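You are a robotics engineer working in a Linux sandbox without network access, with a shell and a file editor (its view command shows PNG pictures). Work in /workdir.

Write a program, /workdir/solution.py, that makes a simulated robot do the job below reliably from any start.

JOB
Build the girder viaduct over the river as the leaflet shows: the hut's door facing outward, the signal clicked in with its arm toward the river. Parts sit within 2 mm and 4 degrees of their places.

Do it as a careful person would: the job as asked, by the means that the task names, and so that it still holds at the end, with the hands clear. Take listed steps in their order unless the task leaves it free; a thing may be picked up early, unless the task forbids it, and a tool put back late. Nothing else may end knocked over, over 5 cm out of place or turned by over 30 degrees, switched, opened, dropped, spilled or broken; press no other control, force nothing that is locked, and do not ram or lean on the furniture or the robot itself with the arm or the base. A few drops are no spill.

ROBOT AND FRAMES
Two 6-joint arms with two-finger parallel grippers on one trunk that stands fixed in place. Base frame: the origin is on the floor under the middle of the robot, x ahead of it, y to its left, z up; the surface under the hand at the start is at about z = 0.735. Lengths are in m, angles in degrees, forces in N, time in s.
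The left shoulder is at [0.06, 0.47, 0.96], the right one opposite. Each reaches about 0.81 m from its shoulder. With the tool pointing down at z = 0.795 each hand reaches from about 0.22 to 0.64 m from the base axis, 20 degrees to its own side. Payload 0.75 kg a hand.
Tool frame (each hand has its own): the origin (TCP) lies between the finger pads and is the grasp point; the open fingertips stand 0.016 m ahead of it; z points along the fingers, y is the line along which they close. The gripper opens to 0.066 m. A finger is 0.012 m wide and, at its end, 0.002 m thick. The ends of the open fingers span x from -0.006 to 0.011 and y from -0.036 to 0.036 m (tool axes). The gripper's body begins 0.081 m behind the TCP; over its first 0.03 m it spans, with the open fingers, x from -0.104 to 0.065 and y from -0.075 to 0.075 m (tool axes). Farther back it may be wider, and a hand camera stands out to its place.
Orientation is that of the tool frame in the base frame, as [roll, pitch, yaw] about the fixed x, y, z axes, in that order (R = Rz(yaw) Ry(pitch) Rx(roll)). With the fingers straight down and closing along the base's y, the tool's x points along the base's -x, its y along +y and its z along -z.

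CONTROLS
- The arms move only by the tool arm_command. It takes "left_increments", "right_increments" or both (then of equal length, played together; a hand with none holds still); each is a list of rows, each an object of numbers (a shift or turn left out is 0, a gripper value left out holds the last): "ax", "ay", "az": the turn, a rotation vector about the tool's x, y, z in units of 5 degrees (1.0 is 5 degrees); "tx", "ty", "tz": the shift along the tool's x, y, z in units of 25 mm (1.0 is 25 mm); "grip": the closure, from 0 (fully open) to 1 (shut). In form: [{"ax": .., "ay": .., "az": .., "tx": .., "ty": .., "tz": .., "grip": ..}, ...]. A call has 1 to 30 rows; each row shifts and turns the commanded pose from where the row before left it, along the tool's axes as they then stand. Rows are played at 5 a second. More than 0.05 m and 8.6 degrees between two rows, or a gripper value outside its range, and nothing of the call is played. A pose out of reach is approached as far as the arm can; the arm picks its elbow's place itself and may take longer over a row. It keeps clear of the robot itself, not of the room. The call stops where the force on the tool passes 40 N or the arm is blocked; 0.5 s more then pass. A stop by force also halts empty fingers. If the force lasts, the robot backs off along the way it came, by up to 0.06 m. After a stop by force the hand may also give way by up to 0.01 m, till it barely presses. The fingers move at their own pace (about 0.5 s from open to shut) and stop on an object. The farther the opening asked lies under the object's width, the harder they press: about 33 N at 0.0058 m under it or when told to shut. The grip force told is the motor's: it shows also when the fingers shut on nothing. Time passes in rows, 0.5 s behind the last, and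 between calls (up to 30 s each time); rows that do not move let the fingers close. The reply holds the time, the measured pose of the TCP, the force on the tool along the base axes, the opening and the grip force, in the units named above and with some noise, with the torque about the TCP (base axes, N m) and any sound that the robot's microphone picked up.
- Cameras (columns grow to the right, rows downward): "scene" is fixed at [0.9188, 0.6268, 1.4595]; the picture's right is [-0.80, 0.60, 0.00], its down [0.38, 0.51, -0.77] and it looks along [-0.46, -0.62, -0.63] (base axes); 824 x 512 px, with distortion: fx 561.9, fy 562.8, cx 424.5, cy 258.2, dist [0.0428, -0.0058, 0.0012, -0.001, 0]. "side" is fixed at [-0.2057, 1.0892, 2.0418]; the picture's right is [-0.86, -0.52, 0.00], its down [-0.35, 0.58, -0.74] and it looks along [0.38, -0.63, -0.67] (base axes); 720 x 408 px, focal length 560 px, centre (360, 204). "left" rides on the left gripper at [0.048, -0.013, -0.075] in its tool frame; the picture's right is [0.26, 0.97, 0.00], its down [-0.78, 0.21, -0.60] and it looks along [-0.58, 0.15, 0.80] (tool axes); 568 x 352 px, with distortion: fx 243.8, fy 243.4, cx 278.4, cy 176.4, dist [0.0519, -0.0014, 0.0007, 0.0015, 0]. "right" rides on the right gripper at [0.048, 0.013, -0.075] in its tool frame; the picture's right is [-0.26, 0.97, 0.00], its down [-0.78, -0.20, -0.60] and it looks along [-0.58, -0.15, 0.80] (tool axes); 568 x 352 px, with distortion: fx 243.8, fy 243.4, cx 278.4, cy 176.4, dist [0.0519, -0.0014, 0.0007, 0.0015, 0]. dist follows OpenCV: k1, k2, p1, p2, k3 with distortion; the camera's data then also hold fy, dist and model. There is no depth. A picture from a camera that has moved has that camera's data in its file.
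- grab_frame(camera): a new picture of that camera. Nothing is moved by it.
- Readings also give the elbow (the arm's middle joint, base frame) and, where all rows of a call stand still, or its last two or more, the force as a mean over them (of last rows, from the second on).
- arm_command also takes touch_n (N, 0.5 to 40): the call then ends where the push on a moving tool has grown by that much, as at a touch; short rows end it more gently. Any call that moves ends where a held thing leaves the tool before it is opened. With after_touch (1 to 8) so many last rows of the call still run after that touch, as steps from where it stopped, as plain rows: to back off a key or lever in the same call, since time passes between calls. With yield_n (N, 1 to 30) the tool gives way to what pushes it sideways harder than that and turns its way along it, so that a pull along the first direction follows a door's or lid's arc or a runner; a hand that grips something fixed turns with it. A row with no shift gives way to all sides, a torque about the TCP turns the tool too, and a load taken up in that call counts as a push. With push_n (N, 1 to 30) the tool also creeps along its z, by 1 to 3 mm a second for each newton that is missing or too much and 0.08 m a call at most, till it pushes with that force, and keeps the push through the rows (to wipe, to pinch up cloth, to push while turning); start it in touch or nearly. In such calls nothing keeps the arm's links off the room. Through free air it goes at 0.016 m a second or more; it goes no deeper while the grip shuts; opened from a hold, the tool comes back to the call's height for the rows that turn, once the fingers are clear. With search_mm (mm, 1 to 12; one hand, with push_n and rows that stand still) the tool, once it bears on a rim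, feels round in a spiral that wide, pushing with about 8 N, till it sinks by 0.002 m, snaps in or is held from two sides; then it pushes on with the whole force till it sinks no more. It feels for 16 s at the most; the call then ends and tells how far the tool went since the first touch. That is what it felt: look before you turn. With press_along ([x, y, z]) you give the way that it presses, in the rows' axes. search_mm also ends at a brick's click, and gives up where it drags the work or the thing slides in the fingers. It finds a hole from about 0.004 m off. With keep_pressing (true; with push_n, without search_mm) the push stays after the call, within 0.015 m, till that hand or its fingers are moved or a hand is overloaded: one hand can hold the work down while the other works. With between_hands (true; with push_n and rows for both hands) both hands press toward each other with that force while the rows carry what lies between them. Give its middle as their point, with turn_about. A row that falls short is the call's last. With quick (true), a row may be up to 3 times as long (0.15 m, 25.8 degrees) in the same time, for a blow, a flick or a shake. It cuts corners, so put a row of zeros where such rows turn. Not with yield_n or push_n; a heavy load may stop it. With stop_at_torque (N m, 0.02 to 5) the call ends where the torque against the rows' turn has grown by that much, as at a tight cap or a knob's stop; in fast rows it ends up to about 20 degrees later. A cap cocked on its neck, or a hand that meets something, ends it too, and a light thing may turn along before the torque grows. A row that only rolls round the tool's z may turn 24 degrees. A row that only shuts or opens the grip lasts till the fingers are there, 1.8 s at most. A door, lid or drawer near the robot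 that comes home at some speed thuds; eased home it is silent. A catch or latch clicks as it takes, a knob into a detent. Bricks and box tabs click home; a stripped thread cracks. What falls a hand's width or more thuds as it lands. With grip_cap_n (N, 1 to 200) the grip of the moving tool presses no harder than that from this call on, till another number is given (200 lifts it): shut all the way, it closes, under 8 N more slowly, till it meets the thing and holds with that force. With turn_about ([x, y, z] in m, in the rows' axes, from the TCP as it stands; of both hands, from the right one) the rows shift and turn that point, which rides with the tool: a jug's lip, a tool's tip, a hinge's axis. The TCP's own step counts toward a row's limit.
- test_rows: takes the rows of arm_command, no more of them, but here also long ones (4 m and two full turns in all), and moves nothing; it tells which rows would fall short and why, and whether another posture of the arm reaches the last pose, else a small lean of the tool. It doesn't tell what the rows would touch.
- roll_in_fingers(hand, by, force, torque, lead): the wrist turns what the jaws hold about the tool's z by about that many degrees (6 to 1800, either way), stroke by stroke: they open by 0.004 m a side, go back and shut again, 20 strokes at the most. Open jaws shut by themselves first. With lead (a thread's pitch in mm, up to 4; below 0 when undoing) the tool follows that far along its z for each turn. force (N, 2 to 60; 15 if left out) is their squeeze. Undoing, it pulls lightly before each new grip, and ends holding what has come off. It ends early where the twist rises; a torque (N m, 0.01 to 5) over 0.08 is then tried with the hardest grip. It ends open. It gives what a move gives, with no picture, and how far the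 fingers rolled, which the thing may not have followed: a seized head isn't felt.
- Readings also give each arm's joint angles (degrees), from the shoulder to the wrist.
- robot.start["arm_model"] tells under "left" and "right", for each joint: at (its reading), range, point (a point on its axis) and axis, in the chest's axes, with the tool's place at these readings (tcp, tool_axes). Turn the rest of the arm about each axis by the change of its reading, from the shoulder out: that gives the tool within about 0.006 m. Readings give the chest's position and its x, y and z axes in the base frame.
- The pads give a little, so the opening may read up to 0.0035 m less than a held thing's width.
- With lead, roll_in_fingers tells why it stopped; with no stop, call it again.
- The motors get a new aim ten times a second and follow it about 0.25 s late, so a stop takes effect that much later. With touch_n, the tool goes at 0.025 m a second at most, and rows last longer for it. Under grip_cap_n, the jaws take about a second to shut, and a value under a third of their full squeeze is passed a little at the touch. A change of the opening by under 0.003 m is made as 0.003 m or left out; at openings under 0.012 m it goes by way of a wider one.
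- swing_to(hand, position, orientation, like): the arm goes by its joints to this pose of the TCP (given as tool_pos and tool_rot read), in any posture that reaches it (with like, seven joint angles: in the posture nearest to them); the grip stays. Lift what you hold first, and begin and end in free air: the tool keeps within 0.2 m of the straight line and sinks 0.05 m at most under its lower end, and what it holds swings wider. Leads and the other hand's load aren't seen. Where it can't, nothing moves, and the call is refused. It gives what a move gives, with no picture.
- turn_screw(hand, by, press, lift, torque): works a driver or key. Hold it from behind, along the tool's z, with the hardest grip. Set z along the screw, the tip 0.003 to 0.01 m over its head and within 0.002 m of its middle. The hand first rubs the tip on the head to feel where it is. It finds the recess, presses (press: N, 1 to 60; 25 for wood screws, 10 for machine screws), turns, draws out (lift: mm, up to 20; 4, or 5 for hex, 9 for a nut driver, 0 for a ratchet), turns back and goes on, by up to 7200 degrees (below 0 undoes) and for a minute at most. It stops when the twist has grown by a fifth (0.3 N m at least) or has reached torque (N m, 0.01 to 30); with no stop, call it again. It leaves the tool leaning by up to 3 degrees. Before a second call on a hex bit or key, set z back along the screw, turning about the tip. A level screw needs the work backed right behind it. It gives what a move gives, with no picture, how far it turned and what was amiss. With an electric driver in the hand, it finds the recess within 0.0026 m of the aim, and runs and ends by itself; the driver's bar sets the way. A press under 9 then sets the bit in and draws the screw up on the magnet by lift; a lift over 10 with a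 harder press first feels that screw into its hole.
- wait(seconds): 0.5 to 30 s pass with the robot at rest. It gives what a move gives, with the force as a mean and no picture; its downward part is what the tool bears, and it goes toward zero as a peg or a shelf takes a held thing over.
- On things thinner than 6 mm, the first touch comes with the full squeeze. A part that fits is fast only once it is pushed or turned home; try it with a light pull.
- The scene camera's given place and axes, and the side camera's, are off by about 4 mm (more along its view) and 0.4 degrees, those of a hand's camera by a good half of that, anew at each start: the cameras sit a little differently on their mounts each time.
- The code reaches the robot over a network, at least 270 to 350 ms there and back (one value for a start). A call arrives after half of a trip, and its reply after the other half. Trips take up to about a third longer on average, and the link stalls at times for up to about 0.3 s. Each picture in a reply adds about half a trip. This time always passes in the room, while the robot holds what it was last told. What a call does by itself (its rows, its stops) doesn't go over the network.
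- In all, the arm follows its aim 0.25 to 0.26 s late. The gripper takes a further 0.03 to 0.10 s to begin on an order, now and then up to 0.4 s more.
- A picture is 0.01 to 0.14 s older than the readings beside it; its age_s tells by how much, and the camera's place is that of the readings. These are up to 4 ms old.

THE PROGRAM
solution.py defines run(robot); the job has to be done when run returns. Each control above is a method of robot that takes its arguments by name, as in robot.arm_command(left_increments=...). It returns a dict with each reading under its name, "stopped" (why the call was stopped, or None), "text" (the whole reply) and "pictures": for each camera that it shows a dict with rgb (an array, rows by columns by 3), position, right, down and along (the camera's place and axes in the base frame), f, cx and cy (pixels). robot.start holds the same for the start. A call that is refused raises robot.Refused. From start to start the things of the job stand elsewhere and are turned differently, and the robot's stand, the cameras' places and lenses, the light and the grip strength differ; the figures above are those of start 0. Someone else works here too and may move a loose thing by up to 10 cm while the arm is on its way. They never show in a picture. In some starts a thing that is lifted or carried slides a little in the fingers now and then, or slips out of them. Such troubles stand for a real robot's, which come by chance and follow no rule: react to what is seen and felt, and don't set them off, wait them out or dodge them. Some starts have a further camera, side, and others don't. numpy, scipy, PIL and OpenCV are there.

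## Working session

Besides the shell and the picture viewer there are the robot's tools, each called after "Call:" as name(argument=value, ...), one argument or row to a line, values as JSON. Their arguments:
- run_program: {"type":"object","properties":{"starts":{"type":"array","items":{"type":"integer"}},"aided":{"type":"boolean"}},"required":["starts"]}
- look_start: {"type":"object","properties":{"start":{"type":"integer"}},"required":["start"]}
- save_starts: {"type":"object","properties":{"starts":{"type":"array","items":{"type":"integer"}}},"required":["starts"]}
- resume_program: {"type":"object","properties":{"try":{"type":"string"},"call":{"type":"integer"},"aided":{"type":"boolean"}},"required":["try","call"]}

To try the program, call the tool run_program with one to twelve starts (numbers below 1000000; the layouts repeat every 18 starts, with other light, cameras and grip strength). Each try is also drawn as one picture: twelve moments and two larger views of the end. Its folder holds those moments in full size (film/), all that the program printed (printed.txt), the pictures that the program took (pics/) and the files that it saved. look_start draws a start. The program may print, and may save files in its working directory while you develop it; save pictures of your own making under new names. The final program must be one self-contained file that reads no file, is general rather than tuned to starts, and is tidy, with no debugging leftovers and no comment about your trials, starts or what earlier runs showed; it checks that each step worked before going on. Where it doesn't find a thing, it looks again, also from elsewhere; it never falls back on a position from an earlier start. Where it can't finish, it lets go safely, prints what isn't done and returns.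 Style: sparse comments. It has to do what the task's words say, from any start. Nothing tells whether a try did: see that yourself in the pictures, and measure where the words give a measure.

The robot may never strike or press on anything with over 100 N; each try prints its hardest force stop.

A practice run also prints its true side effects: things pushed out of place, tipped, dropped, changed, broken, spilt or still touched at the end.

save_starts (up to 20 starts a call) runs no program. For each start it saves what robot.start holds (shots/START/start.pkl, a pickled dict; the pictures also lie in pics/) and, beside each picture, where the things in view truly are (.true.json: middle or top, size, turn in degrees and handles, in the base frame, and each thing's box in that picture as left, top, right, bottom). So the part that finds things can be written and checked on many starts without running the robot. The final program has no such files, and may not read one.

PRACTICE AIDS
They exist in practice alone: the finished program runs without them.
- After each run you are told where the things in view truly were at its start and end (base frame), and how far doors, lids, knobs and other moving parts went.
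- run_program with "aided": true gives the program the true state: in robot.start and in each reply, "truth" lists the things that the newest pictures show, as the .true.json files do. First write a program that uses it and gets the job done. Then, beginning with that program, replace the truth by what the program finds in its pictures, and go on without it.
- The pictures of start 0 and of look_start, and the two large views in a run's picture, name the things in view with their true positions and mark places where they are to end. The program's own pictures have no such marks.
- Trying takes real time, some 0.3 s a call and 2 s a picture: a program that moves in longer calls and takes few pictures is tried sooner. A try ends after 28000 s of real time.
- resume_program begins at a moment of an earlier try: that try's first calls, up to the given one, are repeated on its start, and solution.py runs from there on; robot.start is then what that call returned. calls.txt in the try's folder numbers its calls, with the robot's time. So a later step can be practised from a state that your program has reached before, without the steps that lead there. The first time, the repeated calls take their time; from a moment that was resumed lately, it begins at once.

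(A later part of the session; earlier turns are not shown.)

```bash
cd /workdir; cat src/a_math.py src/b_tones.py src/c_solids.py src/e_view.py
```

```text
"""Builds the girder viaduct. Lengths are in mm and angles in radians, unless a name says otherwise."""
import itertools

import cv2
import numpy as np
from scipy.spatial.transform import Rotation

DEG = np.pi / 180
UP = np.array([0.0, 0.0, 1.0])
HANDS = ("left", "right")


# ---------------------------------------------------------------- rigid motions

def unit(v):
    return v / (np.linalg.norm(v, axis=-1, keepdims=True) + 1e-12)


def rot(axis, angle):
    """Rotation matrices about the x (0), y (1) or z (2) axis."""
    angle = np.asarray(angle, float)
    R = np.zeros(angle.shape + (3, 3))
    i, j = (axis + 1) % 3, (axis + 2) % 3
    R[..., axis, axis] = 1
    R[..., i, i] = R[..., j, j] = np.cos(angle)
    R[..., j, i] = np.sin(angle)
    R[..., i, j] = -R[..., j, i]
    return R


def expm(w):
    return Rotation.from_rotvec(w).as_matrix()


def logm(R):
    return Rotation.from_matrix(R).as_rotvec()


def frame(R=None, p=(0, 0, 0)):
    R = np.eye(3) if R is None else np.asarray(R)
    p = np.asarray(p, float)
    T = np.zeros(np.broadcast_shapes(R.shape[:-2], p.shape[:-1]) + (4, 4))
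    T[..., :3, :3], T[..., :3, 3], T[..., 3, 3] = R, p, 1
    return T


def inv(T):
    R = np.swapaxes(T[..., :3, :3], -1, -2)
    return frame(R, -(R @ T[..., :3, 3:])[..., 0])


def apply(T, points):
    return points @ np.swapaxes(T[..., :3, :3], -1, -2) + T[..., None, :3, 3]


def shifted(T, d):
    T = T.copy()
    T[..., :3, 3] += d
    return T


def nudged(T, d):
    """T shifted by d[:3] and turned about its own origin by d[3:], both in the outer frame."""
    return frame(expm(d[3:]) @ T[:3, :3], T[:3, 3] + d[:3])


def offset(A, B):
    """The d for which nudged(A, d) is B."""
    return np.r_[B[:3, 3] - A[:3, 3], logm(B[:3, :3] @ A[:3, :3].T)]


def carry(r):
    """Turns a nudge at one point into the same motion at a point r further on."""
    A = np.eye(6)
    A[:3, 3:] = np.cross(np.eye(3), r).T
    return A


def twice(R):
    return np.kron(np.eye(2), R)


def spread(mm, deg):
    return np.diag(np.r_[np.broadcast_to(mm, 3), np.broadcast_to(deg, 3) * DEG] ** 2)


def squared(R):
    u, _, v = np.linalg.svd(R)
    return u @ v


# ---------------------------------------------------------------- materials

COLOURS = {  # as they look from above, beside a mat of this grey
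    "mat": (128, 133, 140), "wood": (165, 118, 66), "table": (170, 150, 108), "card": (190, 188, 178),
    "grass": (110, 138, 55), "bush": (62, 88, 40), "water": (55, 105, 122), "plaster": (205, 203, 190),
    "mud": (72, 64, 60), "stone": (150, 135, 102), "cap": (178, 170, 145), "red": (160, 62, 46),
    "blue": (88, 108, 122), "ballast": (112, 108, 100), "sleeper": (68, 58, 52), "rail": (150, 145, 135),
    "iron": (52, 57, 62), "black": (35, 35, 36), "brick": (140, 66, 50), "slate": (68, 72, 72),
    "door": (45, 80, 50), "white": (215, 213, 205), "finger": (48, 48, 50),
}
MATERIALS = list(COLOURS)
SIDE_SHADE = -0.5


def tone_of(rgb):
    """Log brightness, redness and blueness: differences of these hardly depend on the light."""
    r, g, b = np.moveaxis(np.log(np.maximum(rgb, 0) + np.float32(10)), -1, 0)
    return np.stack([0.3 * r + 0.5 * g + 0.2 * b, r - g, b - g], -1)


TONES = tone_of(np.array(list(COLOURS.values()), float))


# ---------------------------------------------------------------- solid models

CORNERS = np.array(list(itertools.product((0, 1), repeat=3)))
FACES = np.array([(0, 1, 3, 2), (4, 6, 7, 5), (0, 4, 5, 1), (2, 3, 7, 6), (0, 2, 6, 4), (1, 5, 7, 3)])
EDGES = np.array([(a, a | bit) for bit in (4, 2, 1) for a in range(8) if not a & bit])


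def box(x, y, z):
    """Corners of a box; a plain number stands for a width centred on 0."""
    spans = [sorted(s) if np.ndim(s) else (-s / 2, s / 2) for s in (x, y, z)]
    return np.array([[spans[k][c[k]] for k in range(3)] for c in CORNERS], float)


def loft(x0, y0, z0, x1, y1, z1):
    """A solid between two level rectangles."""
    v = box(x0, y0, (z0, z0))
    v[1::2] = box(x1, y1, (z1, z1))[1::2]
    return v


def about(centre, width):
    return centre - width / 2, centre + width / 2


def planes_of(solids):
    quads = solids[:, FACES]
    n = unit(np.cross(quads[:, :, 2] - quads[:, :, 0], quads[:, :, 3] - quads[:, :, 1]))
    middle = quads.mean(2)
    n *= np.sign(((middle - solids.mean(1)[:, None]) * n).sum(-1))[..., None]
    return n, (n * middle).sum(-1)


class Model:
    """A union of six-faced convex solids, each given as (corners, material[, has edges worth tracking])."""

    def __init__(self, pieces, step=1.5):
        self.solids = np.array([p[0] for p in pieces])
        self.material = np.array([MATERIALS.index(p[1]) for p in pieces])
        self.normals, self.offsets = planes_of(self.solids)
        self.low, self.high = self.solids.min((0, 1)), self.solids.max((0, 1))
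        self.middle = (self.low + self.high) / 2
        self.radius = np.linalg.norm(self.high - self.middle)
        self.step = step
        self.sample_edges([len(p) < 3 or p[2] for p in pieces])
        self.sample_faces()

    def inside(self, points):
        """The material at each point, or -1."""
        out = np.full(len(points), -1)
        for n, d, m in zip(self.normals, self.offsets, self.material):
            out[(points @ n.T < d).all(1)] = m
        return out

    def sample_edges(self, tracked):
        rows = []
        for s in np.nonzero(tracked)[0]:
            for a, b in EDGES:
                length = np.linalg.norm(self.solids[s, a] - self.solids[s, b])
                count = int(length / self.step) if length > 2.4 else 0
                rows += [(s, a, b, (k + 0.5) / count, k, min(k + 0.5, count - k - 0.5) * length / count)
                         for k in range(count)]
        rows = np.array(rows, float).reshape(-1, 6)
        s, a, b = rows[:, :3].astype(int).T
        A, B = self.solids[s, a], self.solids[s, b]
        points, along = A + (B - A) * rows[:, 3:4], unit(B - A)
        u = unit(np.cross(along, np.eye(3)[np.abs(along).argmin(1)]))
        turn = (np.arange(24) + 0.5) * np.pi / 12
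        ring = u[:, None] * np.cos(turn)[:, None] + np.cross(along, u)[:, None] * np.sin(turn)[:, None]
        around = self.inside((points[:, None] + 0.1 * ring).reshape(-1, 3)).reshape(-1, 24)
        filled = (around >= 0).sum(1)
        mixed = np.where(around < 0, 99, around).min(1) != around.max(1)
        keep = (filled > 0) & (filled < 24) & (mixed | (np.abs(filled - 12) > 1))
        key = np.round(points / (0.6 * self.step)) @ (1, 1e3, 1e6) + np.abs(along).argmax(1) / 4
        keep = np.nonzero(keep)[0]
        keep = np.sort(keep[np.unique(key[keep], return_index=True)[1]])
        self.source = rows[keep]
        self.points, self.along = points[keep], along[keep]
        self.rank, self.to_end = rows[keep, 4].astype(int), rows[keep, 5]
        self.line = np.unique(rows[keep, :3] @ (64, 8, 1), return_inverse=True)[1]

    def sample_faces(self):
        rng = np.random.default_rng(0)
        quads = self.solids[:, FACES].reshape(-1, 4, 3)
        area = np.linalg.norm(np.cross(quads[:, 2] - quads[:, 0], quads[:, 3] - quads[:, 1]), axis=1)
        face = rng.choice(len(quads), 2500, p=area / area.sum())
        q, (a, b) = quads[face], rng.random((2, 2500, 1))
        points = (q[:, 0] * (1 - a) + q[:, 1] * a) * (1 - b) + (q[:, 3] * (1 - a) + q[:, 2] * a) * b
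        normal = self.normals.reshape(-1, 3)[face]
        outer = np.nonzero(self.inside(points + 0.1 * normal) < 0)[0][:900]
        self.skin, self.skin_normal = points[outer], normal[outer]
        self.skin_material = self.material[face[outer] // 6]


class Stage:
    """Posed models as one camera sees them; casts rays through pixels."""

    def __init__(self, view, posed):
        self.view = view
        world = inv(view.pose)
        solids, normals, offsets, owner, material = [], [], [], [], []
        for k, (model, T) in enumerate(posed):
            T = world @ T
            solids.append(apply(T, model.solids))
            normals.append(model.normals @ T[:3, :3].T)
            offsets.append(model.offsets + normals[-1] @ T[:3, 3])
            owner.append(np.full(len(model.solids), k))
            material.append(model.material)
        solids = np.concatenate(solids)
        z = solids[..., 2:]
        near = z.min((1, 2)) < 1
        xy = solids[..., :2] / np.maximum(z, 1e-3)
        low, high = xy.min(1), xy.max(1)
        low[near], high[near] = -9, 9
        keep = (z.max((1, 2)) > 1) & (low < 1.5).all(1) & (high > -1.5).all(1)
        self.low, self.high = low[keep].astype(np.float32), high[keep].astype(np.float32)
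        self.normals = np.concatenate(normals)[keep].astype(np.float32)
        self.offsets = np.concatenate(offsets)[keep].astype(np.float32)
        self.owner = np.r_[np.concatenate(owner)[keep], -1]
        self.material = np.r_[np.concatenate(material)[keep], -1]

    def cast(self, pixels):
        """For each pixel the depth, the solid and the face that it shows (solid -1: none)."""
        rays = self.view.rays(pixels).astype(np.float32)
        x, y = rays[:, :1], rays[:, 1:2]
        i, s = np.nonzero((x >= self.low[:, 0]) & (x <= self.high[:, 0]) & (y >= self.low[:, 1]) & (y <= self.high[:, 1]))
        slope = np.einsum("nfk,nk->nf", self.normals[s], rays[i]) + np.float32(1e-9)
        t = self.offsets[s] / slope
        entry = np.where(slope < 0, t, -1e9)
        face = entry.argmax(1)
        entry = entry[np.arange(len(s)), face]
        hit = np.nonzero((entry < np.where(slope > 0, t, 1e9).min(1)) & (entry > 1))[0]
        hit = hit[np.argsort(-entry[hit])]
        depth, solid, side = np.full(len(rays), 1e5), np.full(len(rays), -1), np.zeros(len(rays), int)
        depth[i[hit]], solid[i[hit]], side[i[hit]] = entry[hit], s[hit], face[hit]
        return depth, solid, side

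    def tones(self, solid, side):
        """The expected tone of these faces, lit from above; zero where nothing is modelled."""
        tone = TONES[self.material[solid]].copy()
        if len(self.normals):
            tone[:, 0] += SIDE_SHADE * (1 - np.maximum(self.normals[solid, side] @ self.view.pose[2, :3], 0))
        return tone * (solid >= 0)[:, None]


# ---------------------------------------------------------------- pictures and edges

BINS = 8
CHANNELS = np.array([[0.3, 0.5, 0.2], [0.9, -0.9, 0.0], [-0.3, -0.3, 0.6]], np.float32)


def given_pose(picture):
    return frame(squared(np.c_[picture["right"], picture["down"], picture["along"]]),
                 np.array(picture["position"]) * 1000)


class View:
    """An undistorted picture with the pose of its camera."""

    def __init__(self, picture, pose=None):
        rgb = np.asarray(picture["rgb"])
        self.pose = given_pose(picture) if pose is None else pose
        self.f = picture["f"]
        self.centre = np.array([picture["cx"], picture["cy"]]) - 0.5
        self.size = np.array(rgb.shape[1::-1])
        given = np.array([[self.f, 0, self.centre[0]], [0, picture.get("fy", self.f), self.centre[1]], [0, 0, 1]])
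        ideal = given.copy()
        ideal[1, 1] = self.f
        u, v = cv2.initUndistortRectifyMap(given, np.array(picture.get("dist", np.zeros(5)), float), None, ideal,
                                           tuple(map(int, self.size)), cv2.CV_32FC1)
        self.rgb = cv2.remap(rgb.astype(np.float32), u, v, cv2.INTER_CUBIC, borderMode=cv2.BORDER_REPLICATE)
        self.valid = (u > 3) & (u < self.size[0] - 4) & (v > 4) & (v < self.size[1] - 4)
        self.distances, self.maps = None, {}

    def rays(self, pixels):
        return np.c_[(pixels - self.centre) / self.f, np.ones(len(pixels))]

    def project(self, points):
        local = (points - self.pose[:3, 3]) @ self.pose[:3, :3]
        depth = local[..., 2]
        return local[..., :2] / np.maximum(depth, 1e-3)[..., None] * self.f + self.centre, depth

    def index(self, pixels):
        """Rows and columns of these pixels, kept within the picture."""
        return (np.clip(pixels[..., 1] + 0.5, 0, self.size[1] - 1).astype(int),
                np.clip(pixels[..., 0] + 0.5, 0, self.size[0] - 1).astype(int))

    def shows(self, pixels):
        return self.valid[self.index(pixels)]

    def colours(self, pixels):
        flat = pixels.reshape(len(pixels), -1, 2).astype(np.float32)
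        return cv2.remap(self.rgb, flat, None, cv2.INTER_LINEAR,
                         borderMode=cv2.BORDER_REPLICATE).reshape(pixels.shape[:-1] + (3,))

    def edge_map(self, width):
        """For each direction, how near each pixel is to an edge, less what clutter gives by chance."""
        if self.distances is None:
            smooth = cv2.GaussianBlur(self.rgb, (0, 0), 0.7) @ CHANNELS.T
            gain = 110 / (cv2.GaussianBlur(smooth[..., 0], (0, 0), 2) + 25)[..., None]
            gx, gy = (cv2.Sobel(smooth, cv2.CV_32F, *d) * gain for d in ((1, 0), (0, 1)))
            angle = 0.5 * np.arctan2(2 * (gx * gy).sum(2), (gx * gx - gy * gy).sum(2))
            size = np.sqrt((gx * gx + gy * gy).sum(2))
            edge = cv2.Canny((size * np.cos(angle)).astype(np.int16), (size * np.sin(angle)).astype(np.int16),
                             20, 42, L2gradient=True) > 0
            edge &= self.valid
            turn = angle / np.pi * BINS
            self.distances = np.array([cv2.distanceTransform(
                (~(edge & (np.abs((turn - k + BINS / 2) % BINS - BINS / 2) < 0.95))).astype(np.uint8), cv2.DIST_L2, 3)
                for k in range(BINS)]).clip(0, 60)
        if width not in self.maps:
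            near = np.exp(self.distances ** 2 * np.float32(-0.5 / width ** 2))
            span = int(6 * width + 9)
            self.maps[width] = np.array([m - 0.7 * cv2.blur(m, (span, span)) for m in near]) * self.valid
        return self.maps[width]


class Edges:
    """The points on a posed model's edges that a view should show."""

    def __init__(self, stage, model, T, gap=3.5):
        view = self.view = stage.view
        X = apply(T, model.points)
        pixel, depth = view.project(X)
        tangent = view.project(X + 0.05 * model.along @ T[:3, :3].T)[0] - pixel
        scale = np.linalg.norm(tangent, axis=1) / 0.05 + 1e-6
        stride = np.ceil(gap / (scale * model.step)).astype(int)
        k = np.nonzero((depth > 20) & view.shows(pixel) & (model.rank % stride == stride // 2)
                       & (model.to_end * scale > 1.2))[0]
        normal = unit(tangent[k] @ [[0, 1], [-1, 0]])
        taps = pixel[k] + np.array([0, -0.9, 0.9, -2.4, 2.4])[:, None, None] * normal
        hit, solid, side = stage.cast(taps.reshape(-1, 2))
        hit, tones = hit.reshape(5, -1), stage.tones(solid, side).reshape(5, -1, 3)
        known = solid.reshape(5, -1) >= 0
        clear = (hit[0] > depth[k] - 0.4) & (hit[1:].min(0) > depth[k] * 0.955 - 2)
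        clean = (np.abs(tones[1] - tones[3]).max(1) < 0.03) & (np.abs(tones[2] - tones[4]).max(1) < 0.03)
        face = np.where(solid >= 0, solid * 6 + side, -1).reshape(5, -1)
        crease = (face[1] != face[2])
        ok = clear & crease
        k = self.index = k[ok]
        self.points, self.pixel, self.normal, self.depth = X[k], pixel[k], normal[ok], depth[k]
        self.line = model.line[k]
        self.step = (tones[2] - tones[1])[ok]
        self.known = (known[1] & known[2])[ok]
        self.clean = clean[ok]
        self.contrast = np.where(self.known, np.clip(np.linalg.norm(self.step * (1, 2, 2), axis=1) / 0.3, 0.3, 1), 0.7)
        self.bin = np.round(np.arctan2(self.normal[:, 1], self.normal[:, 0]) / np.pi * BINS).astype(int) % BINS
        slope = np.c_[self.normal, -(self.normal * (self.pixel - view.centre)).sum(1) / view.f]
        pull = slope * (view.f / self.depth)[:, None] @ view.pose[:3, :3].T
        self.jacobian = np.c_[pull, np.cross(self.points - T[:3, 3], pull)]

    def __len__(self):
        return len(self.index)

    def measure(self, reach):
        """Finds up to three likely edges across each point: their offsets in pixels, and their credit."""
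        self.found, self.credit = np.zeros((2, len(self), 3))
        if not len(self):
            return self
        s = np.arange(-reach - 2, reach + 2.1, 0.5)
        across = self.pixel[:, None] + s[:, None] * self.normal[:, None]
        tangent = self.normal[:, None] @ [[0, 1], [-1, 0]]
        profile = sum(self.view.colours(across + a * tangent) for a in (-1.2, 0, 1.2)) / 3
        slope = (profile[:, 3:-1] + 0.7 * profile[:, 4:] - profile[:, 1:-3] - 0.7 * profile[:, :-4]) @ CHANNELS.T
        size = np.linalg.norm(slope, axis=2)
        before, at, after = size[:, 1:-3], size[:, 2:-2], size[:, 3:-1]
        where = s[4:-4] + 0.25 * (before - after) / np.minimum(before + after - 2 * at, -1e-6)
        tone = tone_of(profile)
        step = tone[:, 7:-1] - tone[:, 1:-7]
        strength = (at / (profile[:, 4:-4].mean(2) + 25) / 0.07) ** 2
        wanted = 0.8 * self.step[:, None]
        slack = np.array([0.25, 0.06, 0.07]) + 0.45 * np.abs(wanted) + 0.1 * np.abs(step[..., :1])
        agree = np.where(self.known[:, None], np.exp(-0.3 * (((step - wanted) / slack) ** 2).sum(2)), 0.6)
        credit = (at >= before) * (at > after) * strength / (1 + strength) * (0.08 + 0.92 * agree)
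        credit *= self.view.shows(across[:, 4:-4])
        best = np.argsort(-credit, 1)[:, :3]
        self.credit = np.take_along_axis(credit, best, 1)
        self.found = np.take_along_axis(where, best, 1) * (self.credit > 0)
        return self

    def match(self, shift, width):
        """Weight and mean offset of the found edges, given how far each point is thought to have moved."""
        odds = self.credit * np.exp(-0.5 * ((self.found - shift[:, None]) / width) ** 2)
        total = odds.sum(1)
        return total / (total + 0.15), (odds * self.found).sum(1) / (total + 1e-12)

    def information(self, shift, width):
        """Weights for a least-squares fit; the points of one edge share their errors."""
        weight, target = self.match(shift, width)
        count = np.bincount(self.line, weight, 1)[self.line]
        shared = 0.12 ** 2 + (0.08 * self.view.f / self.depth) ** 2 + np.where(self.clean, 0, 0.3 ** 2)
        return weight / (0.3 * width ** 2 + 0.05 + 0.5 * count * shared), target

    def support(self, shift=None, width=0.8):
        """The share of the expected edges that is there."""
        weight = self.match(np.zeros(len(self)) if shift is None else shift, width)[0]
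        return weight @ self.contrast / (self.contrast.sum() + 2)


def sweep(groups, origin, cov, rng, count=700):
    """Random search for the nudge about origin that best lays edge points on the pictures' edges."""
    root = np.linalg.cholesky(cov + 1e-12 * np.eye(6))
    sets, wander = [], []
    for e in groups:
        if len(e):
            k = rng.permutation(len(e))[:max(8, int(330 * len(e) / sum(map(len, groups))))]
            arm = e.points[k] - origin
            moved = e.points[k] + 0.01 * (root.T[:, None, :3] + np.cross(root.T[:, None, 3:], arm))
            slope = ((e.view.project(moved)[0] - e.pixel[k]) / 0.01).reshape(6, -1).astype(np.float32)
            sets.append((e, k, slope))
            wander.append(slope)
    wander = np.concatenate(wander, 1)
    metric = 2 * wander @ wander.T / wander.shape[1]
    mass = sum(e.contrast[k].sum() for e, k, _ in sets)
    tries = rng.standard_normal((3 * count, 6)) * 1.2
    tries[0] = 0
    widths = [w for w in (6, 6, 3, 3) if np.trace(metric) > 1.5 * w * w] + [1.5, 1.5, 1.5]
    for n, width in enumerate(widths):
        score = -0.002 * (tries ** 2).sum(1)
        for e, k, slope in sets:
            rows, cols = e.view.index(e.pixel[k].astype(np.float32) + (tries.astype(np.float32) @ slope).reshape(len(tries), -1, 2))
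            score += e.view.edge_map(width)[e.bin[k], rows, cols] @ e.contrast[k] / mass
        order = np.argsort(-score)[:250]
        peaks = [order[0]]
        for i in order:
            d = tries[peaks] - tries[i]
            if len(peaks) < 14 and np.einsum("ni,ij,nj->n", d, metric, d).min() > (0.9 * width) ** 2:
                peaks.append(i)
        if n == len(widths) - 1:
            return tries[peaks] @ root.T, score[peaks]
        jitter = np.linalg.cholesky(np.linalg.inv(1.5 * np.eye(6) + metric / (0.55 * width) ** 2))
        parents = np.array(peaks)[(rng.random(count) ** 2 * len(peaks)).astype(int)]
        tries = np.r_[tries[peaks], tries[parents] + rng.standard_normal((count, 6)) @ jitter.T * rng.uniform(0.3, 1.2, (count, 1))]
```

```bash
cd /workdir; cat dev/cad.py dev/ba.py; cat dev/mont.py
```

```text
# parametric models for fitting
P0=dict(
 r_l=372,r_w=124,z_bank=32,z_riv=8,z_ter=24,u1=-136,u2=-108,z2=14,u3=-98,u4=8,u5=22,z5=17,u6=38,u7=82,u8=120,
 ab_u=157,ab_l=38.2,ab_w=51.2,ab_d=5,pi_u=62,pi_l=20.2,pi_w=41.2,pt_d=5,pl_d=5,hut_u=-158,hut_v=-46,hut_pl=31.2,hut_pw=20.2,hut_d=5,sg_u=156,sg_v=-47,sg_p=14.6,sg_d=9,
 sh_x=19,sh_y=40,cap_x=28,cap_y=52,cap_h=10,sl_d=5,sl_in=9,sl_out=18.2,web=1.2,web_d=1,
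 ab_x0=-18.5,ab_x1=18.5,ab_y=50,ab_wall=-4,ab_step=48,ab_floor=43,ab_top=66,ab_par=20.5,ab_h=72,ab_sl_in=9,ab_sl_out=18.2,ab_cap=38,ab_capx=19.5,ab_capy=52.5,ab_s0=-14,ab_s1=-8,ab_sw=3,ab_sl=30,ab_sh=1,
 gl=122,gs=87,g_w=8,g_h=22,g_f=1.6,g_web=3,pin=3,pin_h=4,
 dl=123,ds=87,d_w=44,d_h=12,d_wall=2,d_fl=4,rail=8.5,rail_w=1,rail_h=7,sleep_l=30,sleep_w=3,sleep_h=5,sleep_s=8.7,sleep_sl=8.8,hole=4.6,hole_y=13.5,
 h_x=30,h_y=19,h_z=30,h_rx=32,h_ry=22,h_rz=38,h_ez=30,ch_x=10,ch_y=2,ch_w=4,ch_z=43,do_0=-11,do_1=-3,do_z0=5,do_z1=24,wi_0=2,wi_1=12,wi_z0=14,wi_z1=24,
 s_b=14,s_bh=18,s_p=4.5,s_ph=102,s_a0=-22,s_a1=5,s_az0=90,s_az1=95,s_ay=-3,
 b_u=380,b_v0=-200,b_v1=310,b_rim=4,b_h=9,ho_w=3.5,ho_h=4,ho_gap=.6,ho_v0=-160,ho_v1=-112,ho_u=140,sh_u=-248,sh_v=-65,sh_in=15,sh_w=3.5,sh_h=4,
 cl_w=7,cl_h=6,cl_l=130,cl_e=25,cl_gap=.5,cl_l2=60,
)
def pieces(name,p):
    g=type('P',(),p)
    if name=='river':
        us=[-g.r_l/2,g.u1,g.u2,g.u3,g.u4,g.u5,g.u6,g.u7,g.u8,g.r_l/2]; zs=[g.z_bank,g.z_bank,g.z2,g.z_riv,g.z_riv,g.z5,g.z_ter,g.z_ter,g.z_bank,g.z_bank]
        pk=[(about(g.hut_u,g.hut_pl),about(g.hut_v,g.hut_pw),g.hut_d),(about(-g.ab_u,g.ab_l),about(0,g.ab_w),g.ab_d),(about(-g.pi_u,g.pi_l),about(0,g.pi_w),g.pt_d),(about(g.pi_u,g.pi_l),about(0,g.pi_w),g.pl_d),(about(g.sg_u,g.sg_p),about(g.sg_v,g.sg_p),g.sg_d),(about(g.ab_u,g.ab_l),about(0,g.ab_w),g.ab_d)]
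        out=[]
        for i in range(9):
            u0,u1,z0,z1=us[i],us[i+1],zs[i],zs[i+1]; mat='water' if i==3 else 'grass'; v=-g.r_w/2
            for pu,pv,d in [pk[k] for k in {0:(0,1),3:(2,),6:(3,),8:(4,5)}.get(i,())]:
                out+=[(box((u0,u1),(v,pv[0]),(0,z0)),mat),(box((u0,pu[0]),pv,(0,z0)),mat),(box((pu[1],u1),pv,(0,z0)),mat),(box(pu,pv,(0,z0-d)),'mud' if i==3 else 'plaster')]; v=pv[1]
            b=box((u0,u1),(v,g.r_w/2),(0,z0)); b[5::2,2]=z1; out.append((b,mat))
        for u,v,z in ((-157,52,32),(-112,50,18),(-120,-47,22),(30,-50,20),(108,50,29),(150,50,32)): out.append((box(about(u,14),about(v,14),(z-4,z+11)),'bush',False))
        return out
    if name in('tall','low'):
        H=72 if name=='tall' else 56
        out=[(box(g.sh_x,g.sh_y,(0,H-g.cap_h)),'stone'),(box(g.cap_x,g.cap_y,(H-g.cap_h,H-g.sl_d)),'cap'),(box(g.cap_x,2*g.sl_in,(H-g.sl_d,H)),'cap')]
        for s in(-1,1): out+=[(box(g.cap_x,(s*g.sl_out,s*g.cap_y/2),(H-g.sl_d,H)),'cap'),(box(g.web,(s*g.sl_in,s*g.sl_out),(H-g.sl_d,H-g.web_d)),'cap')]
        return out
    if name=='abut':
        out=[(box((g.ab_x0,g.ab_x1),g.ab_y,(0,g.ab_cap)),'stone'),(box((g.ab_x0,g.ab_x1),g.ab_y,(g.ab_cap,g.ab_floor)),'cap'),(box((g.ab_x0,g.ab_wall),g.ab_y,(g.ab_floor,g.ab_top)),'cap'),(box((g.ab_wall,g.ab_x1),2*g.ab_sl_in,(g.ab_floor,g.ab_step)),'cap')]
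        for s in(-1,1): out+=[(box((g.ab_wall,g.ab_x1),(s*g.ab_sl_out,s*g.ab_y/2),(g.ab_floor,g.ab_step)),'cap'),(box((g.ab_x0,g.ab_wall),(s*g.ab_par,s*g.ab_y/2),(g.ab_top,g.ab_h)),'cap'),(box((g.ab_x0,g.ab_wall),about(s*g.rail,g.rail_w),(g.ab_top+g.ab_sh,g.ab_top+3)),'rail',False)]
        for x in (g.ab_s0,g.ab_s1): out.append((box(about(x,g.ab_sw),g.ab_sl,(g.ab_top,g.ab_top+g.ab_sh)),'sleeper'))
        return out
    if name in('lgird','sgird'):
        L,m=(g.gl,'red') if name=='lgird' else (g.gs,'blue')
        return [(box(L,g.g_w,(0,g.g_f)),m),(box(L,g.g_w,(g.g_h-g.g_f,g.g_h)),m),(box(L-2*g.g_f,g.g_web,(g.g_f,g.g_h-g.g_f)),m,False),(box(g.pin,g.pin,(g.g_h,g.g_h+g.pin_h)),m)]+[(box((s*L/2,s*(L/2-g.g_f)),g.g_w,(g.g_f,g.g_h-g.g_f)),m) for s in(-1,1)]
    if name in('ldeck','sdeck'):
        L,n,sp=(g.dl,14,g.sleep_sl) if name=='ldeck' else (g.ds,10,g.sleep_s); w=g.d_w/2-g.d_wall
        out=[(box(L,2*w,(0,g.d_fl)),'ballast')]
        for s in(-1,1): out+=[(box(L,(s*w,s*g.d_w/2),(0,g.d_h)),'iron'),(box(L,about(s*g.rail,g.rail_w),(g.sleep_h,g.rail_h)),'rail',False),(box(g.hole,about(s*g.hole_y,g.hole),(g.d_fl,g.d_fl+.2)),'black')]
        return out+[(box(about((k-(n-1)/2)*sp,g.sleep_w),g.sleep_l,(g.d_fl,g.sleep_h)),'sleeper') for k in range(n)]
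    if name=='hut':
        y=-g.h_y/2
        return [(box(g.h_x,g.h_y,(0,g.h_ez)),'brick'),(loft(g.h_rx,g.h_ry,g.h_ez,g.h_rx,.05,g.h_rz),'slate'),(box(about(g.ch_x,g.ch_w),about(g.ch_y,g.ch_w),(g.h_ez+3,g.ch_z)),'brick'),
          (box((g.do_0,g.do_1),(y-.3,y),(g.do_z0,g.do_z1)),'door'),(box((g.wi_0,g.wi_1),(y-.3,y),(g.wi_z0,g.wi_z1)),'white'),(box((g.wi_0+1.2,g.wi_1-1.2),(y-.4,y),(g.wi_z0+1.2,g.wi_z1-1.2)),'slate',False)]
    if name=='signal':
        return [(box(g.s_b,g.s_b,(0,g.s_bh)),'black'),(box(g.s_p,g.s_p,(g.s_bh,g.s_ph)),'white'),(box(3,3,(g.s_ph,108)),'black',False),(box((g.s_a0,g.s_a1),about(g.s_ay,1.2),(g.s_az0,g.s_az1)),'red')]
    if name=='board':
        out=[(box(2*g.b_u,(g.b_v0,g.b_v1),(-g.b_h,-.5)),'wood'),(box(2*(g.b_u-g.b_rim),(g.b_v0+g.b_rim,g.b_v1-g.b_rim),(-.5,0)),'mat')]
        def ring(u,v,l,w,t,h): return [(box(about(u,l+2*t),(v+s*w/2,v+s*(w/2+t)),(0,h)),'wood') for s in(-1,1)]+[(box((u+s*l/2,u+s*(l/2+t)),about(v,w),(0,h)),'wood') for s in(-1,1)]
        for v in(g.ho_v0,g.ho_v1):
            for u,L in((-g.ho_u,87),(0,122),(g.ho_u,87)): out+=ring(u,v,L+2*g.ho_gap,8+2*g.ho_gap,g.ho_w,g.ho_h)
        out+=ring(g.sh_u,g.sh_v,g.sh_in,g.sh_in,g.sh_w,g.sh_h)
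        for s in(-1,1): out+=[(box(2*(g.cl_l if s>0 else g.cl_l2),(s*(62+g.cl_gap),s*(62+g.cl_gap+g.cl_w)),(0,g.cl_h)),'wood'),(box((s*(186+g.cl_gap),s*(186+g.cl_gap+g.cl_w)),2*g.cl_e,(0,g.cl_h)),'wood')]
        return out
import sys,pickle,os,time
D='/workdir/'
for f in ('a_math','b_tones','c_solids','e_view'): exec(open(D+f'src/{f}.py').read())
exec(open(D+'dev/cad.py').read())
np.set_printoptions(suppress=True,precision=2,linewidth=170)
V=pickle.load(open(D+'runs/005_start8/views.pkl','rb'))[:95]
Rs,ts,_,ci,_,_,e_,mask=pickle.load(open(D+'dev/sfm.pkl','rb')); nin=np.bincount(ci[e_<1],minlength=95)
def at(x,y,yaw): return frame(rot(2,yaw*DEG),(x,y,744))
names=['river','board','tall','low','abut','abut','lgird','lgird','sgird','sgird','sgird','sgird','ldeck','sdeck','sdeck','hut','signal']
if os.path.exists(D+'dev/ba.pkl'):
    p,cams,poses,okv=pickle.load(open(D+'dev/ba.pkl','rb')); p={k:p.get(k,v) for k,v in P0.items()}
else:
    p=dict(P0); okv=nin>25
    poses=[at(455,-50,-90),at(455,-50,-90),at(475,296,-113),at(576,294,-16),at(585,-300,-103),at(366,-407,82),at(295,-50,-90),at(343,-50,-90),at(295,90,-90),at(295,-190,-90),at(348,198,-93),at(343,-190,-90),at(266,294,-91),at(322,-297,83),at(540,-412,81),at(385,308,132),at(390,198,-90)]
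    Fx=frame(None,(455,-50,744))@frame(rot(2,.85*DEG)@rot(0,-.5*DEG))@frame(None,(-456,46,-745))
    cams=[Fx@frame(R,t) for R,t in zip(Rs,ts)]
views=[View(v[2],c) for v,c in zip(V,cams)]
for v,w in zip(V,views): w.valid&=cv2.erode(mask[v[1]],np.ones((3,3)))>0
def models(): return {n:Model(pieces(n,p)) for n in set(names)}
def save(): pickle.dump((p,[v.pose for v in views],poses,okv),open(D+'dev/ba.pkl','wb'))
def alledges(v,M,reach=None):
    st=Stage(v,[(M[n],T) for n,T in zip(names,poses)]); E=[Edges(st,M[n],T) for n,T in zip(names,poses)]
    return [e.measure(reach) for e in E] if reach else E
def locate(i,M,cov):
    v=views[i]; E=alledges(v,M); rng=np.random.default_rng(i); base=v.pose.copy(); best=(-1,None)
    for d in sweep(E,base[:3,3],cov,rng,1500)[0][:3]:
        v.pose=nudged(base,-d)
        for reach,ws in((4,(2,1.3)),(2.5,(1,.7))):
            E=alledges(v,M,reach); x=np.zeros(6); Js=[-e.jacobian@carry(T[:3,3]-v.pose[:3,3]) for e,T in zip(E,poses)]
            for w in ws*2:
                H=np.linalg.inv(cov); b=np.zeros(6)
                for e,J in zip(E,Js): wt,tg=e.information(J@x,w); H=H+J.T@(J*wt[:,None]); b+=J.T@(wt*tg)
                x=np.linalg.solve(H,b)
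            v.pose=nudged(v.pose,x)
        s=sum(e.support(J@x)*len(e) for e,J in zip(E,Js))/sum(map(len,E))
        if s>best[0]: best=(s,v.pose)
    v.pose=best[1]; v.maps={}; v.distances=None; return best[0]
def draw(v,E,box=None,s=4):
    x0,y0,x1,y1=box; im=cv2.resize(v.rgb[y0:y1,x0:x1],None,fx=s,fy=s,interpolation=cv2.INTER_CUBIC); im=(255*(im.clip(0,255)/255)**.75).astype(np.uint8)
    for e in E:
        for q,c in zip(e.pixel,e.clean): cv2.circle(im,tuple(((q-(x0,y0)+.5)*s*4-2).astype(int)),5,(255,0,255) if c else (0,255,255),-1,cv2.LINE_AA,2)
    return im
def closeups(items,out,cols=4,size=400):
    M=models(); ims=[]
    for i,k,*c in items:
        v=views[i]; m=M[names[k]]; q=v.project(apply(poses[k],box(*c[0]) if c else m.solids.reshape(-1,3)))[0]; lo,hi=q.min(0),q.max(0); r=int(min(max(hi-lo)/2+6,175)); c=((lo+hi)/2).astype(int).clip(r,v.size-r)
        st=Stage(v,[(M[n],T) for n,T in zip(names,poses)]); E=[Edges(st,M[n],T,2.5) for n,T in zip(names,poses)]
        ims.append(cv2.resize(draw(v,E,(c[0]-r,c[1]-r,c[0]+r,c[1]+r),size/2/r),(size,size)))
    from mont import mont; mont(ims,out,cols)
def bundle(free,ws,reach,sd=1.5,tilt=.02):
    M=models(); keys=list(free); dV={}
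    for n in M:
        dV[n]=np.array([(np.array([x[0] for x in pieces(n,{**p,k:p[k]+.01})])-M[n].solids)/.01 for k in keys]).reshape((len(keys),)+M[n].solids.shape)
    ids=np.nonzero(okv)[0]; nb=len(poses)*6; N=nb+len(keys); data=[]
    for i in ids:
        v=views[i]; rows=[]
        for k,e in enumerate(alledges(v,M,reach)):
            if not len(e): continue
            J=np.zeros((len(e),6+N),np.float32); J[:,:6]=-e.jacobian@carry(poses[k][:3,3]-v.pose[:3,3]); J[:,6+6*k:12+6*k]=e.jacobian
            src=M[names[k]].source[e.index]; s,a,b=src[:,:3].astype(int).T; t=src[:,3:4]; d=dV[names[k]]
            J[:,6+nb:]=np.einsum('pnk,nk->np',d[:,s,a]*(1-t)+d[:,s,b]*t,e.jacobian[:,:3]@poses[k][:3,:3]); rows.append((e,J))
        data.append(rows)
    x=np.zeros(N); xc=np.zeros((len(ids),6))
    pw=np.r_[np.concatenate([1/np.diag(spread((3,3,.02),(tilt,tilt,3))) if k else np.full(6,1e9) for k in range(len(poses))]),np.full(len(keys),1/sd**2)]
    for w in ws:
        H=np.diag(pw); b=np.zeros(N); back=[]; res=[]
        for c,rows in zip(xc,data):
            A=np.zeros((6+N,6+N)); g=np.zeros(6+N); A[:6,:6]=np.linalg.inv(spread(3,2))
            for e,J in rows:
                sh=J@np.r_[c,x]; wt,tg=e.information(sh,w); A+=J.T@(J*wt[:,None]).astype(np.float32); g+=J.T@(wt*tg); res.append((tg-sh)[(e.match(sh,w)[0]>.6)&e.clean])
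            K=np.linalg.inv(A[:6,:6]); H+=A[6:,6:]-A[6:,:6]@K@A[:6,6:]; b+=g[6:]-A[6:,:6]@K@g[:6]; back.append((K,A[:6,6:],g[:6]))
        x=np.linalg.solve(H,b); xc=np.array([K@(g-B@x) for K,B,g in back])
    for i,c in zip(ids,xc): views[i].pose=nudged(views[i].pose,c)
    for k in range(len(poses)): poses[k]=nudged(poses[k],x[6*k:6*k+6])
    for k,d in zip(keys,x[nb:]): p[k]=float(p[k]+d)
    r=np.concatenate(res); print('n',len(r),'rms',r.std().round(3),'mad',(np.median(abs(r))*1.48).round(3))
    return dict(zip(keys,np.sqrt(np.diag(np.linalg.inv(H)))[nb:]))
import sys,glob
from PIL import Image
def mont(files,out,cols=3,scale=1.0,rot=True,crop=None):
    ims=[Image.open(f).convert('RGB') if isinstance(f,str) else Image.fromarray(f) for f in files]
    if crop: ims=[i.crop(crop) for i in ims]
    if rot: ims=[i.rotate(180) for i in ims]
    w,h=int(max(i.size[0] for i in ims)*scale),int(max(i.size[1] for i in ims)*scale)
    W=Image.new('RGB',(w*cols,h*((len(ims)+cols-1)//cols)))
    for k,i in enumerate(ims): W.paste(i.resize((int(i.size[0]*scale),int(i.size[1]*scale)),Image.LANCZOS),((k%cols)*w,(k//cols)*h))
    W.save(out)
```

```bash
cd /workdir; cat dev/mini.py; cat dev/show.py; python3 dev/show.py 0 8 11; cat shots/8/pics/000_scene.true.json | head -c 1800
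```

```text
import numpy as np, time, pickle
from scipy.spatial.transform import Rotation as Rot
def pose(r,h):
    T=np.eye(4); T[:3,:3]=Rot.from_euler('xyz',r[h+'_tool_rot'],degrees=True).as_matrix(); T[:3,3]=r[h+'_tool_pos']; return T
def mk(p,yaw=0,pitch=0,roll=0):
    T=np.eye(4); T[:3,:3]=Rot.from_euler('z',yaw,degrees=True).as_matrix()@Rot.from_euler('y',-pitch,degrees=True).as_matrix()@Rot.from_euler('x',roll,degrees=True).as_matrix()@np.diag([-1,1,-1.]); T[:3,3]=p; return T
def rows(A,B,step=0.03,ang=7,grip=None):
    rv=Rot.from_matrix(A[:3,:3].T@B[:3,:3]).as_rotvec(); d=B[:3,3]-A[:3,3]
    n=int(max(1,np.ceil(np.linalg.norm(d)/step),np.ceil(np.degrees(np.linalg.norm(rv))/ang)))
    out=[]; R=A[:3,:3].copy()
    for i in range(n):
        t=R.T@d/n/0.025; a=np.degrees(rv)/n/5
        r=dict(tx=t[0],ty=t[1],tz=t[2],ax=a[0],ay=a[1],az=a[2])
        if grip is not None: r['grip']=grip
        out.append({k:float(v) for k,v in r.items()}); R=R@Rot.from_rotvec(rv/n).as_matrix()
    return out
class Bot:
    def __init__(s,robot):
        s.r=robot; s.last=robot.start; s.cmd={h:pose(robot.start,h) for h in('left','right')}
    def go(s,h,T,**k):
        kw={a:k.pop(a) for a in ('step','ang','grip') if a in k}
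        R=rows(s.cmd[h],T,**kw)
        while R:
            s.last=s.r.arm_command(**{h+'_increments':R[:30]},**k); R=R[30:]
        s.cmd[h]=T.copy(); P=pose(s.last,h)
        print(h,'t',s.last['clock'],'to',T[:3,3].round(4),'err mm',((P-T)[:3,3]*1000).round(1),'deg',np.degrees(Rot.from_matrix(P[:3,:3]@T[:3,:3].T).as_rotvec()).round(1),'F',s.last[h+'_contact_force'],s.last['stopped'],list(s.last.get('pictures',{})))
        return s.last
def rx(a): c,s=np.cos(a),np.sin(a); return np.array([[1,0,0],[0,c,-s],[0,s,c]])
def ry(a): c,s=np.cos(a),np.sin(a); return np.array([[c,0,s],[0,1,0],[-s,0,c]])
def rz(a): c,s=np.cos(a),np.sin(a); return np.array([[c,-s,0],[s,c,0],[0,0,1]])
SH={'left':np.array([.06,.47,.96]),'right':np.array([.06,-.47,.96])}
L1=np.hypot(.06,.3); A1=np.arctan2(.06,.3); L2=.3; L3=.1997
TOOL=np.array([[0,0,1],[0,1,0],[-1,0,0.]])
def fk(h,q):
    s=-1 if h=='left' else 1; q=np.radians(q)
    R=rz(s*q[0])@ry(q[1]); e=SH[h]+R@[.06,0,.3]; R=R@ry(q[3]-np.pi/2); w=e+R[:,0]*L2
    R=R@rx(s*q[4])@ry(q[5])@rx(s*q[6])@TOOL
    T=np.eye(4); T[:3,:3]=R; T[:3,3]=w+R[:,2]*L3; return T
def ik(h,T):
    s=-1 if h=='left' else 1
    w=T[:3,3]-T[:3,2]*L3-SH[h]; az=np.arctan2(w[1],w[0]); r=np.hypot(w[0],w[1]); d=np.hypot(r,w[2])
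    if d>L1+L2-1e-4: return None
    a=np.arccos((L1*L1+d*d-L2*L2)/(2*L1*d)); b=np.arccos((L1*L1+L2*L2-d*d)/(2*L1*L2))
    q2=np.arctan2(r,w[2])-a-A1; q4=np.pi-b+A1
    M=(rz(az)@ry(q2+q4-np.pi/2)).T@T[:3,:3]@TOOL.T
    q6=np.arccos(np.clip(M[0,0],-1,1)); q5=np.arctan2(M[1,0],-M[2,0]); q7=np.arctan2(M[0,1],M[0,2])
    q=np.degrees([s*az,q2,0,q4,s*q5,q6,s*q7])
    if q[1]>69.5 or q[5]>125 or abs(q[6])>174 or abs(q[4])>174: return None
    return q
def camT(h):
    s=1 if h=='left' else -1
    al=np.array([-.58,.15*s,.80]); al/=np.linalg.norm(al); r=np.array([.26*s,.97,0]); r-=al*(r@al); r/=np.linalg.norm(r)
    T=np.eye(4); T[:3,:3]=np.c_[r,np.cross(al,r),al]; T[:3,3]=[.048,-.013*s,-.075]; return T
def view(h,target,dist,az,el,up=30):
    """tool pose whose camera sees target `up` degrees above the picture's middle, looking along azimuth az, el degrees down"""
    e=np.radians(el); a=np.radians(az); d=np.array([np.cos(e)*np.cos(a),np.cos(e)*np.sin(a),-np.sin(e)])
    r=np.array([-np.sin(a),np.cos(a),0]); R=np.c_[r,np.cross(d,r),d]@rx(-np.radians(up))
    C=np.eye(4); C[:3,:3]=R; C[:3,3]=np.array(target)-d*dist
    return C@np.linalg.inv(camT(h))
def shoot(b,h,target,dist,azs,el,up=25,tag=''):
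    for az in azs:
        T=view(h,target,dist,az,el,up)
        if ik(h,T) is not None:
            P=b.cmd[h]
            if np.linalg.norm(P[:3,3]-T[:3,3])>0.06 and min(P[2,3],T[2,3])<0.88:
                U=P.copy(); U[2,3]=max(0.9,P[2,3]); V=T.copy(); V[2,3]=max(0.9,T[2,3])
                if ik(h,U) is not None and ik(h,V) is not None: b.go(h,U); b.go(h,V)
            b.go(h,T); b.r.wait(seconds=0.5); r=b.r.grab_frame(camera=h); print('SHOT',tag,target,dist,az,el,T[:3,3].round(3)); return r
    print('none',tag,target)
def jrows(h,q0,q1,step=0.035,ang=7):
    n=1
    while True:
        Ts=[fk(h,q0+(q1-q0)*i/n) for i in range(n+1)]; out=[]; ok=True
        for A,B in zip(Ts,Ts[1:]):
            t=A[:3,:3].T@(B-A)[:3,3]; a=np.degrees(Rot.from_matrix(A[:3,:3].T@B[:3,:3]).as_rotvec())
            if np.linalg.norm(t)>step or np.linalg.norm(a)>ang: ok=False; break
            out.append(dict(zip(('tx','ty','tz','ax','ay','az'),map(float,np.r_[t/.025,a/5]))))
        if ok and np.abs(q1-q0).max()/n<10: return out
        n+=1
def goq(b,h,q,**k):
    q0=ik0(h,b.cmd[h]); R=jrows(h,q0,q,**k)
    while R:
        b.last=b.r.arm_command(**{h+'_increments':R[:30]}); R=R[30:]
        if b.last['stopped'] or 'out of reach' in b.last['text']: print('TROUBLE',b.last['text']); raise SystemExit
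    b.cmd[h]=fk(h,q)
def ik0(h,T):
    s=-1 if h=='left' else 1
    w=T[:3,3]-T[:3,2]*L3-SH[h]; az=np.arctan2(w[1],w[0]); r=np.hypot(w[0],w[1]); d=min(np.hypot(r,w[2]),L1+L2-1e-6)
    a=np.arccos((L1*L1+d*d-L2*L2)/(2*L1*d)); b=np.arccos((L1*L1+L2*L2-d*d)/(2*L1*L2))
    q2=np.arctan2(r,w[2])-a-A1; q4=np.pi-b+A1
    M=(rz(az)@ry(q2+q4-np.pi/2)).T@T[:3,:3]@TOOL.T
    q6=np.arccos(np.clip(M[0,0],-1,1)); q5=np.arctan2(M[1,0],-M[2,0]); q7=np.arctan2(M[0,1],M[0,2])
    return np.degrees([s*az,q2,0,q4,s*q5,q6,s*q7])
def good(q): return q is not None and q[5]>18 and abs(q[4])<110 and abs(q[6])<165 and q[1]<68 and q[3]>20
def shoot2(b,h,T):
    q=ik(h,T)
    if not good(q): return None
    U=b.cmd[h].copy(); U[2,3]=max(U[2,3],0.91); V=T.copy(); V[2,3]=max(V[2,3],0.91)
    qv=ik(h,V)
    if not good(qv): return None
    qu=ik0(h,U); lo=min(fk(h,qu+(qv-qu)*t)[2,3] for t in np.linspace(0,1,20))
    if lo<0.88: return None
    for x in (qu,qv,q): goq(b,h,x)
    b.last=b.r.wait(seconds=0.5); return b.r.grab_frame(camera=h)['pictures'][h]
import json,glob,sys
for s in map(int,sys.argv[1:]):
    th={}
    L=[]
    for c in ['scene','side','left','right']:
        try: d=json.load(open(f'shots/{s}/pics/000_{c}.true.json'))
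        except: continue
        L.append(c)
        for t in d['things']:
            k=(t['name'],tuple(t['centre']))
            th.setdefault(k,[t,[]])[1].append(c[:2])
    print('--- start',s, json.load(open(f'shots/{s}/pics/000_scene.json'))['position'], 'side' in L)
    out=[]
    for k,(t,c) in sorted(th.items()):
        n=''.join(w[0] for w in t['name'].split()[:3])
        x,y,z=t['centre']
        out.append(f"{n} {x*1000:.0f},{y*1000:.0f} y{t.get('yaw',999):.0f}"+(f" z{z} T{t['tilt']}" if t.get('tilt') else '')+('' if 'sc' in c else ' NOTSC'))
        if 'yaw' not in t: out.append(str(t))
    print('; '.join(out))
--- start 0 [0.9188, 0.6268, 1.4595] True
a 572,-402 y165; a 635,-290 y90; bh 726,212 y-17; lg 445,-50 y-90; lg 493,-50 y-90; ltd 442,243 y-90; lp 608,317 y1; rs 605,-50 y-90; ss 540,198 y-90; sg 402,51 y-76; sg 419,-155 y-84; sg 502,238 y71; sg 721,-335 y-67; std 444,-412 y-179; std 472,-328 y-90; tp 505,389 y-85 z0.748 T87
--- start 8 [0.8167, 0.633, 1.3762] True
a 366,-407 y82; a 585,-300 y-103; bh 385,308 y132; lg 295,-50 y-90; lg 343,-50 y-90; ltd 266,294 y-91; lp 576,294 y-16; rs 455,-50 y-90; ss 390,198 y-90; sg 295,-190 y-90; sg 295,90 y-90; sg 343,-190 y-90; sg 348,198 y-93; std 322,-297 y83; std 540,-412 y81; tp 475,296 y-113
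--- start 11 [0.0426, 0.8752, 1.377] True
a 634,-93 y97; a 717,-166 y14; bh 518,573 y-80 z0.751 T88; lg 445,150 y-90; lg 493,150 y-90; ltd 455,430 y-90; lp 676,528 y149; rs 605,150 y-90; ss 540,398 y-90; sg 410,47 y-108; sg 410,511 y-96; sg 445,290 y-90; sg 508,-48 y73; std 450,-125 y-90; std 529,-212 y-84; tp 535,461 y166
{"time_s": 0.0, "things": [{"name": "tall pier", "centre": [0.475, 0.296, 0.78], "size": [0.028, 0.052, 0.072], "yaw": -113.0, "tilt": 0, "foot_top_z": [0.744, 0.816], "box": [460, 390, 507, 448]}, {"name": "low pier", "centre": [0.576, 0.294, 0.772], "size": [0.028, 0.052, 0.056], "yaw": -16.0, "tilt": 0, "foot_top_z": [0.744, 0.8], "box": [399, 428, 436, 496]}, {"name": "abutment", "centre": [0.585, -0.3, 0.78], "size": [0.038, 0.053, 0.072], "yaw": -103.0, "tilt": 0, "foot_top_z": [0.744, 0.816], "box": [210, 216, 248, 258]}, {"name": "abutment", "centre": [0.366, -0.407, 0.78], "size": [0.038, 0.053, 0.072], "yaw": 82.0, "tilt": 0, "foot_top_z": [0.744, 0.816], "box": [295, 167, 325, 206]}, {"name": "long girder", "centre": [0.295, -0.05, 0.757], "size": [0.122, 0.008, 0.026], "yaw": -90.0, "tilt": 0, "foot_top_z": [0.744, 0.77], "box": [412, 242, 454, 282]}, {"name": "short girder", "centre": [0.295, 0.09, 0.757], "size": [0.087, 0.008, 0.026], "yaw": -90.0, "tilt": 0, "foot_top_z": [0.744, 0.77], "box": [463, 282, 500, 318]}, {"name": "short girder", "centre": [0.295, -0.19, 0.757], "size": [0.087, 0.008, 0.026], "yaw": -90.0, "tilt": 0, "foot_top_z": [0.744, 0.77], "box": [378, 215, 405, 242]}, {"name": "long girder", "centre": [0.343, -0.05, 0.757], "size": [0.122, 0.008, 0.026], "yaw": -90.0, "tilt": 0, "foot_top_z": [0.744, 0.77], "box": [391, 250, 433, 291]}, {"name": "short girder", "centre": [0.348, 0.198, 0.757], "size": [0.087, 0.008, 0.026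], "yaw": -93.0, "tilt": 0, "foot_top_z": [0.744, 0.77], "box": [482, 328, 522, 373]}, {"name": "short girder", "centre": [0.343, -0.19, 0.757], "size": [0.087, 0.008, 0.026], "yaw": -90.0, "tilt": 0, "foot_top_z": [0.744, 0.77], "box": [358, 223, 385, 250]}, {"name": "long track deck", "centre": [0.266, 0.294, 0.75], "
```

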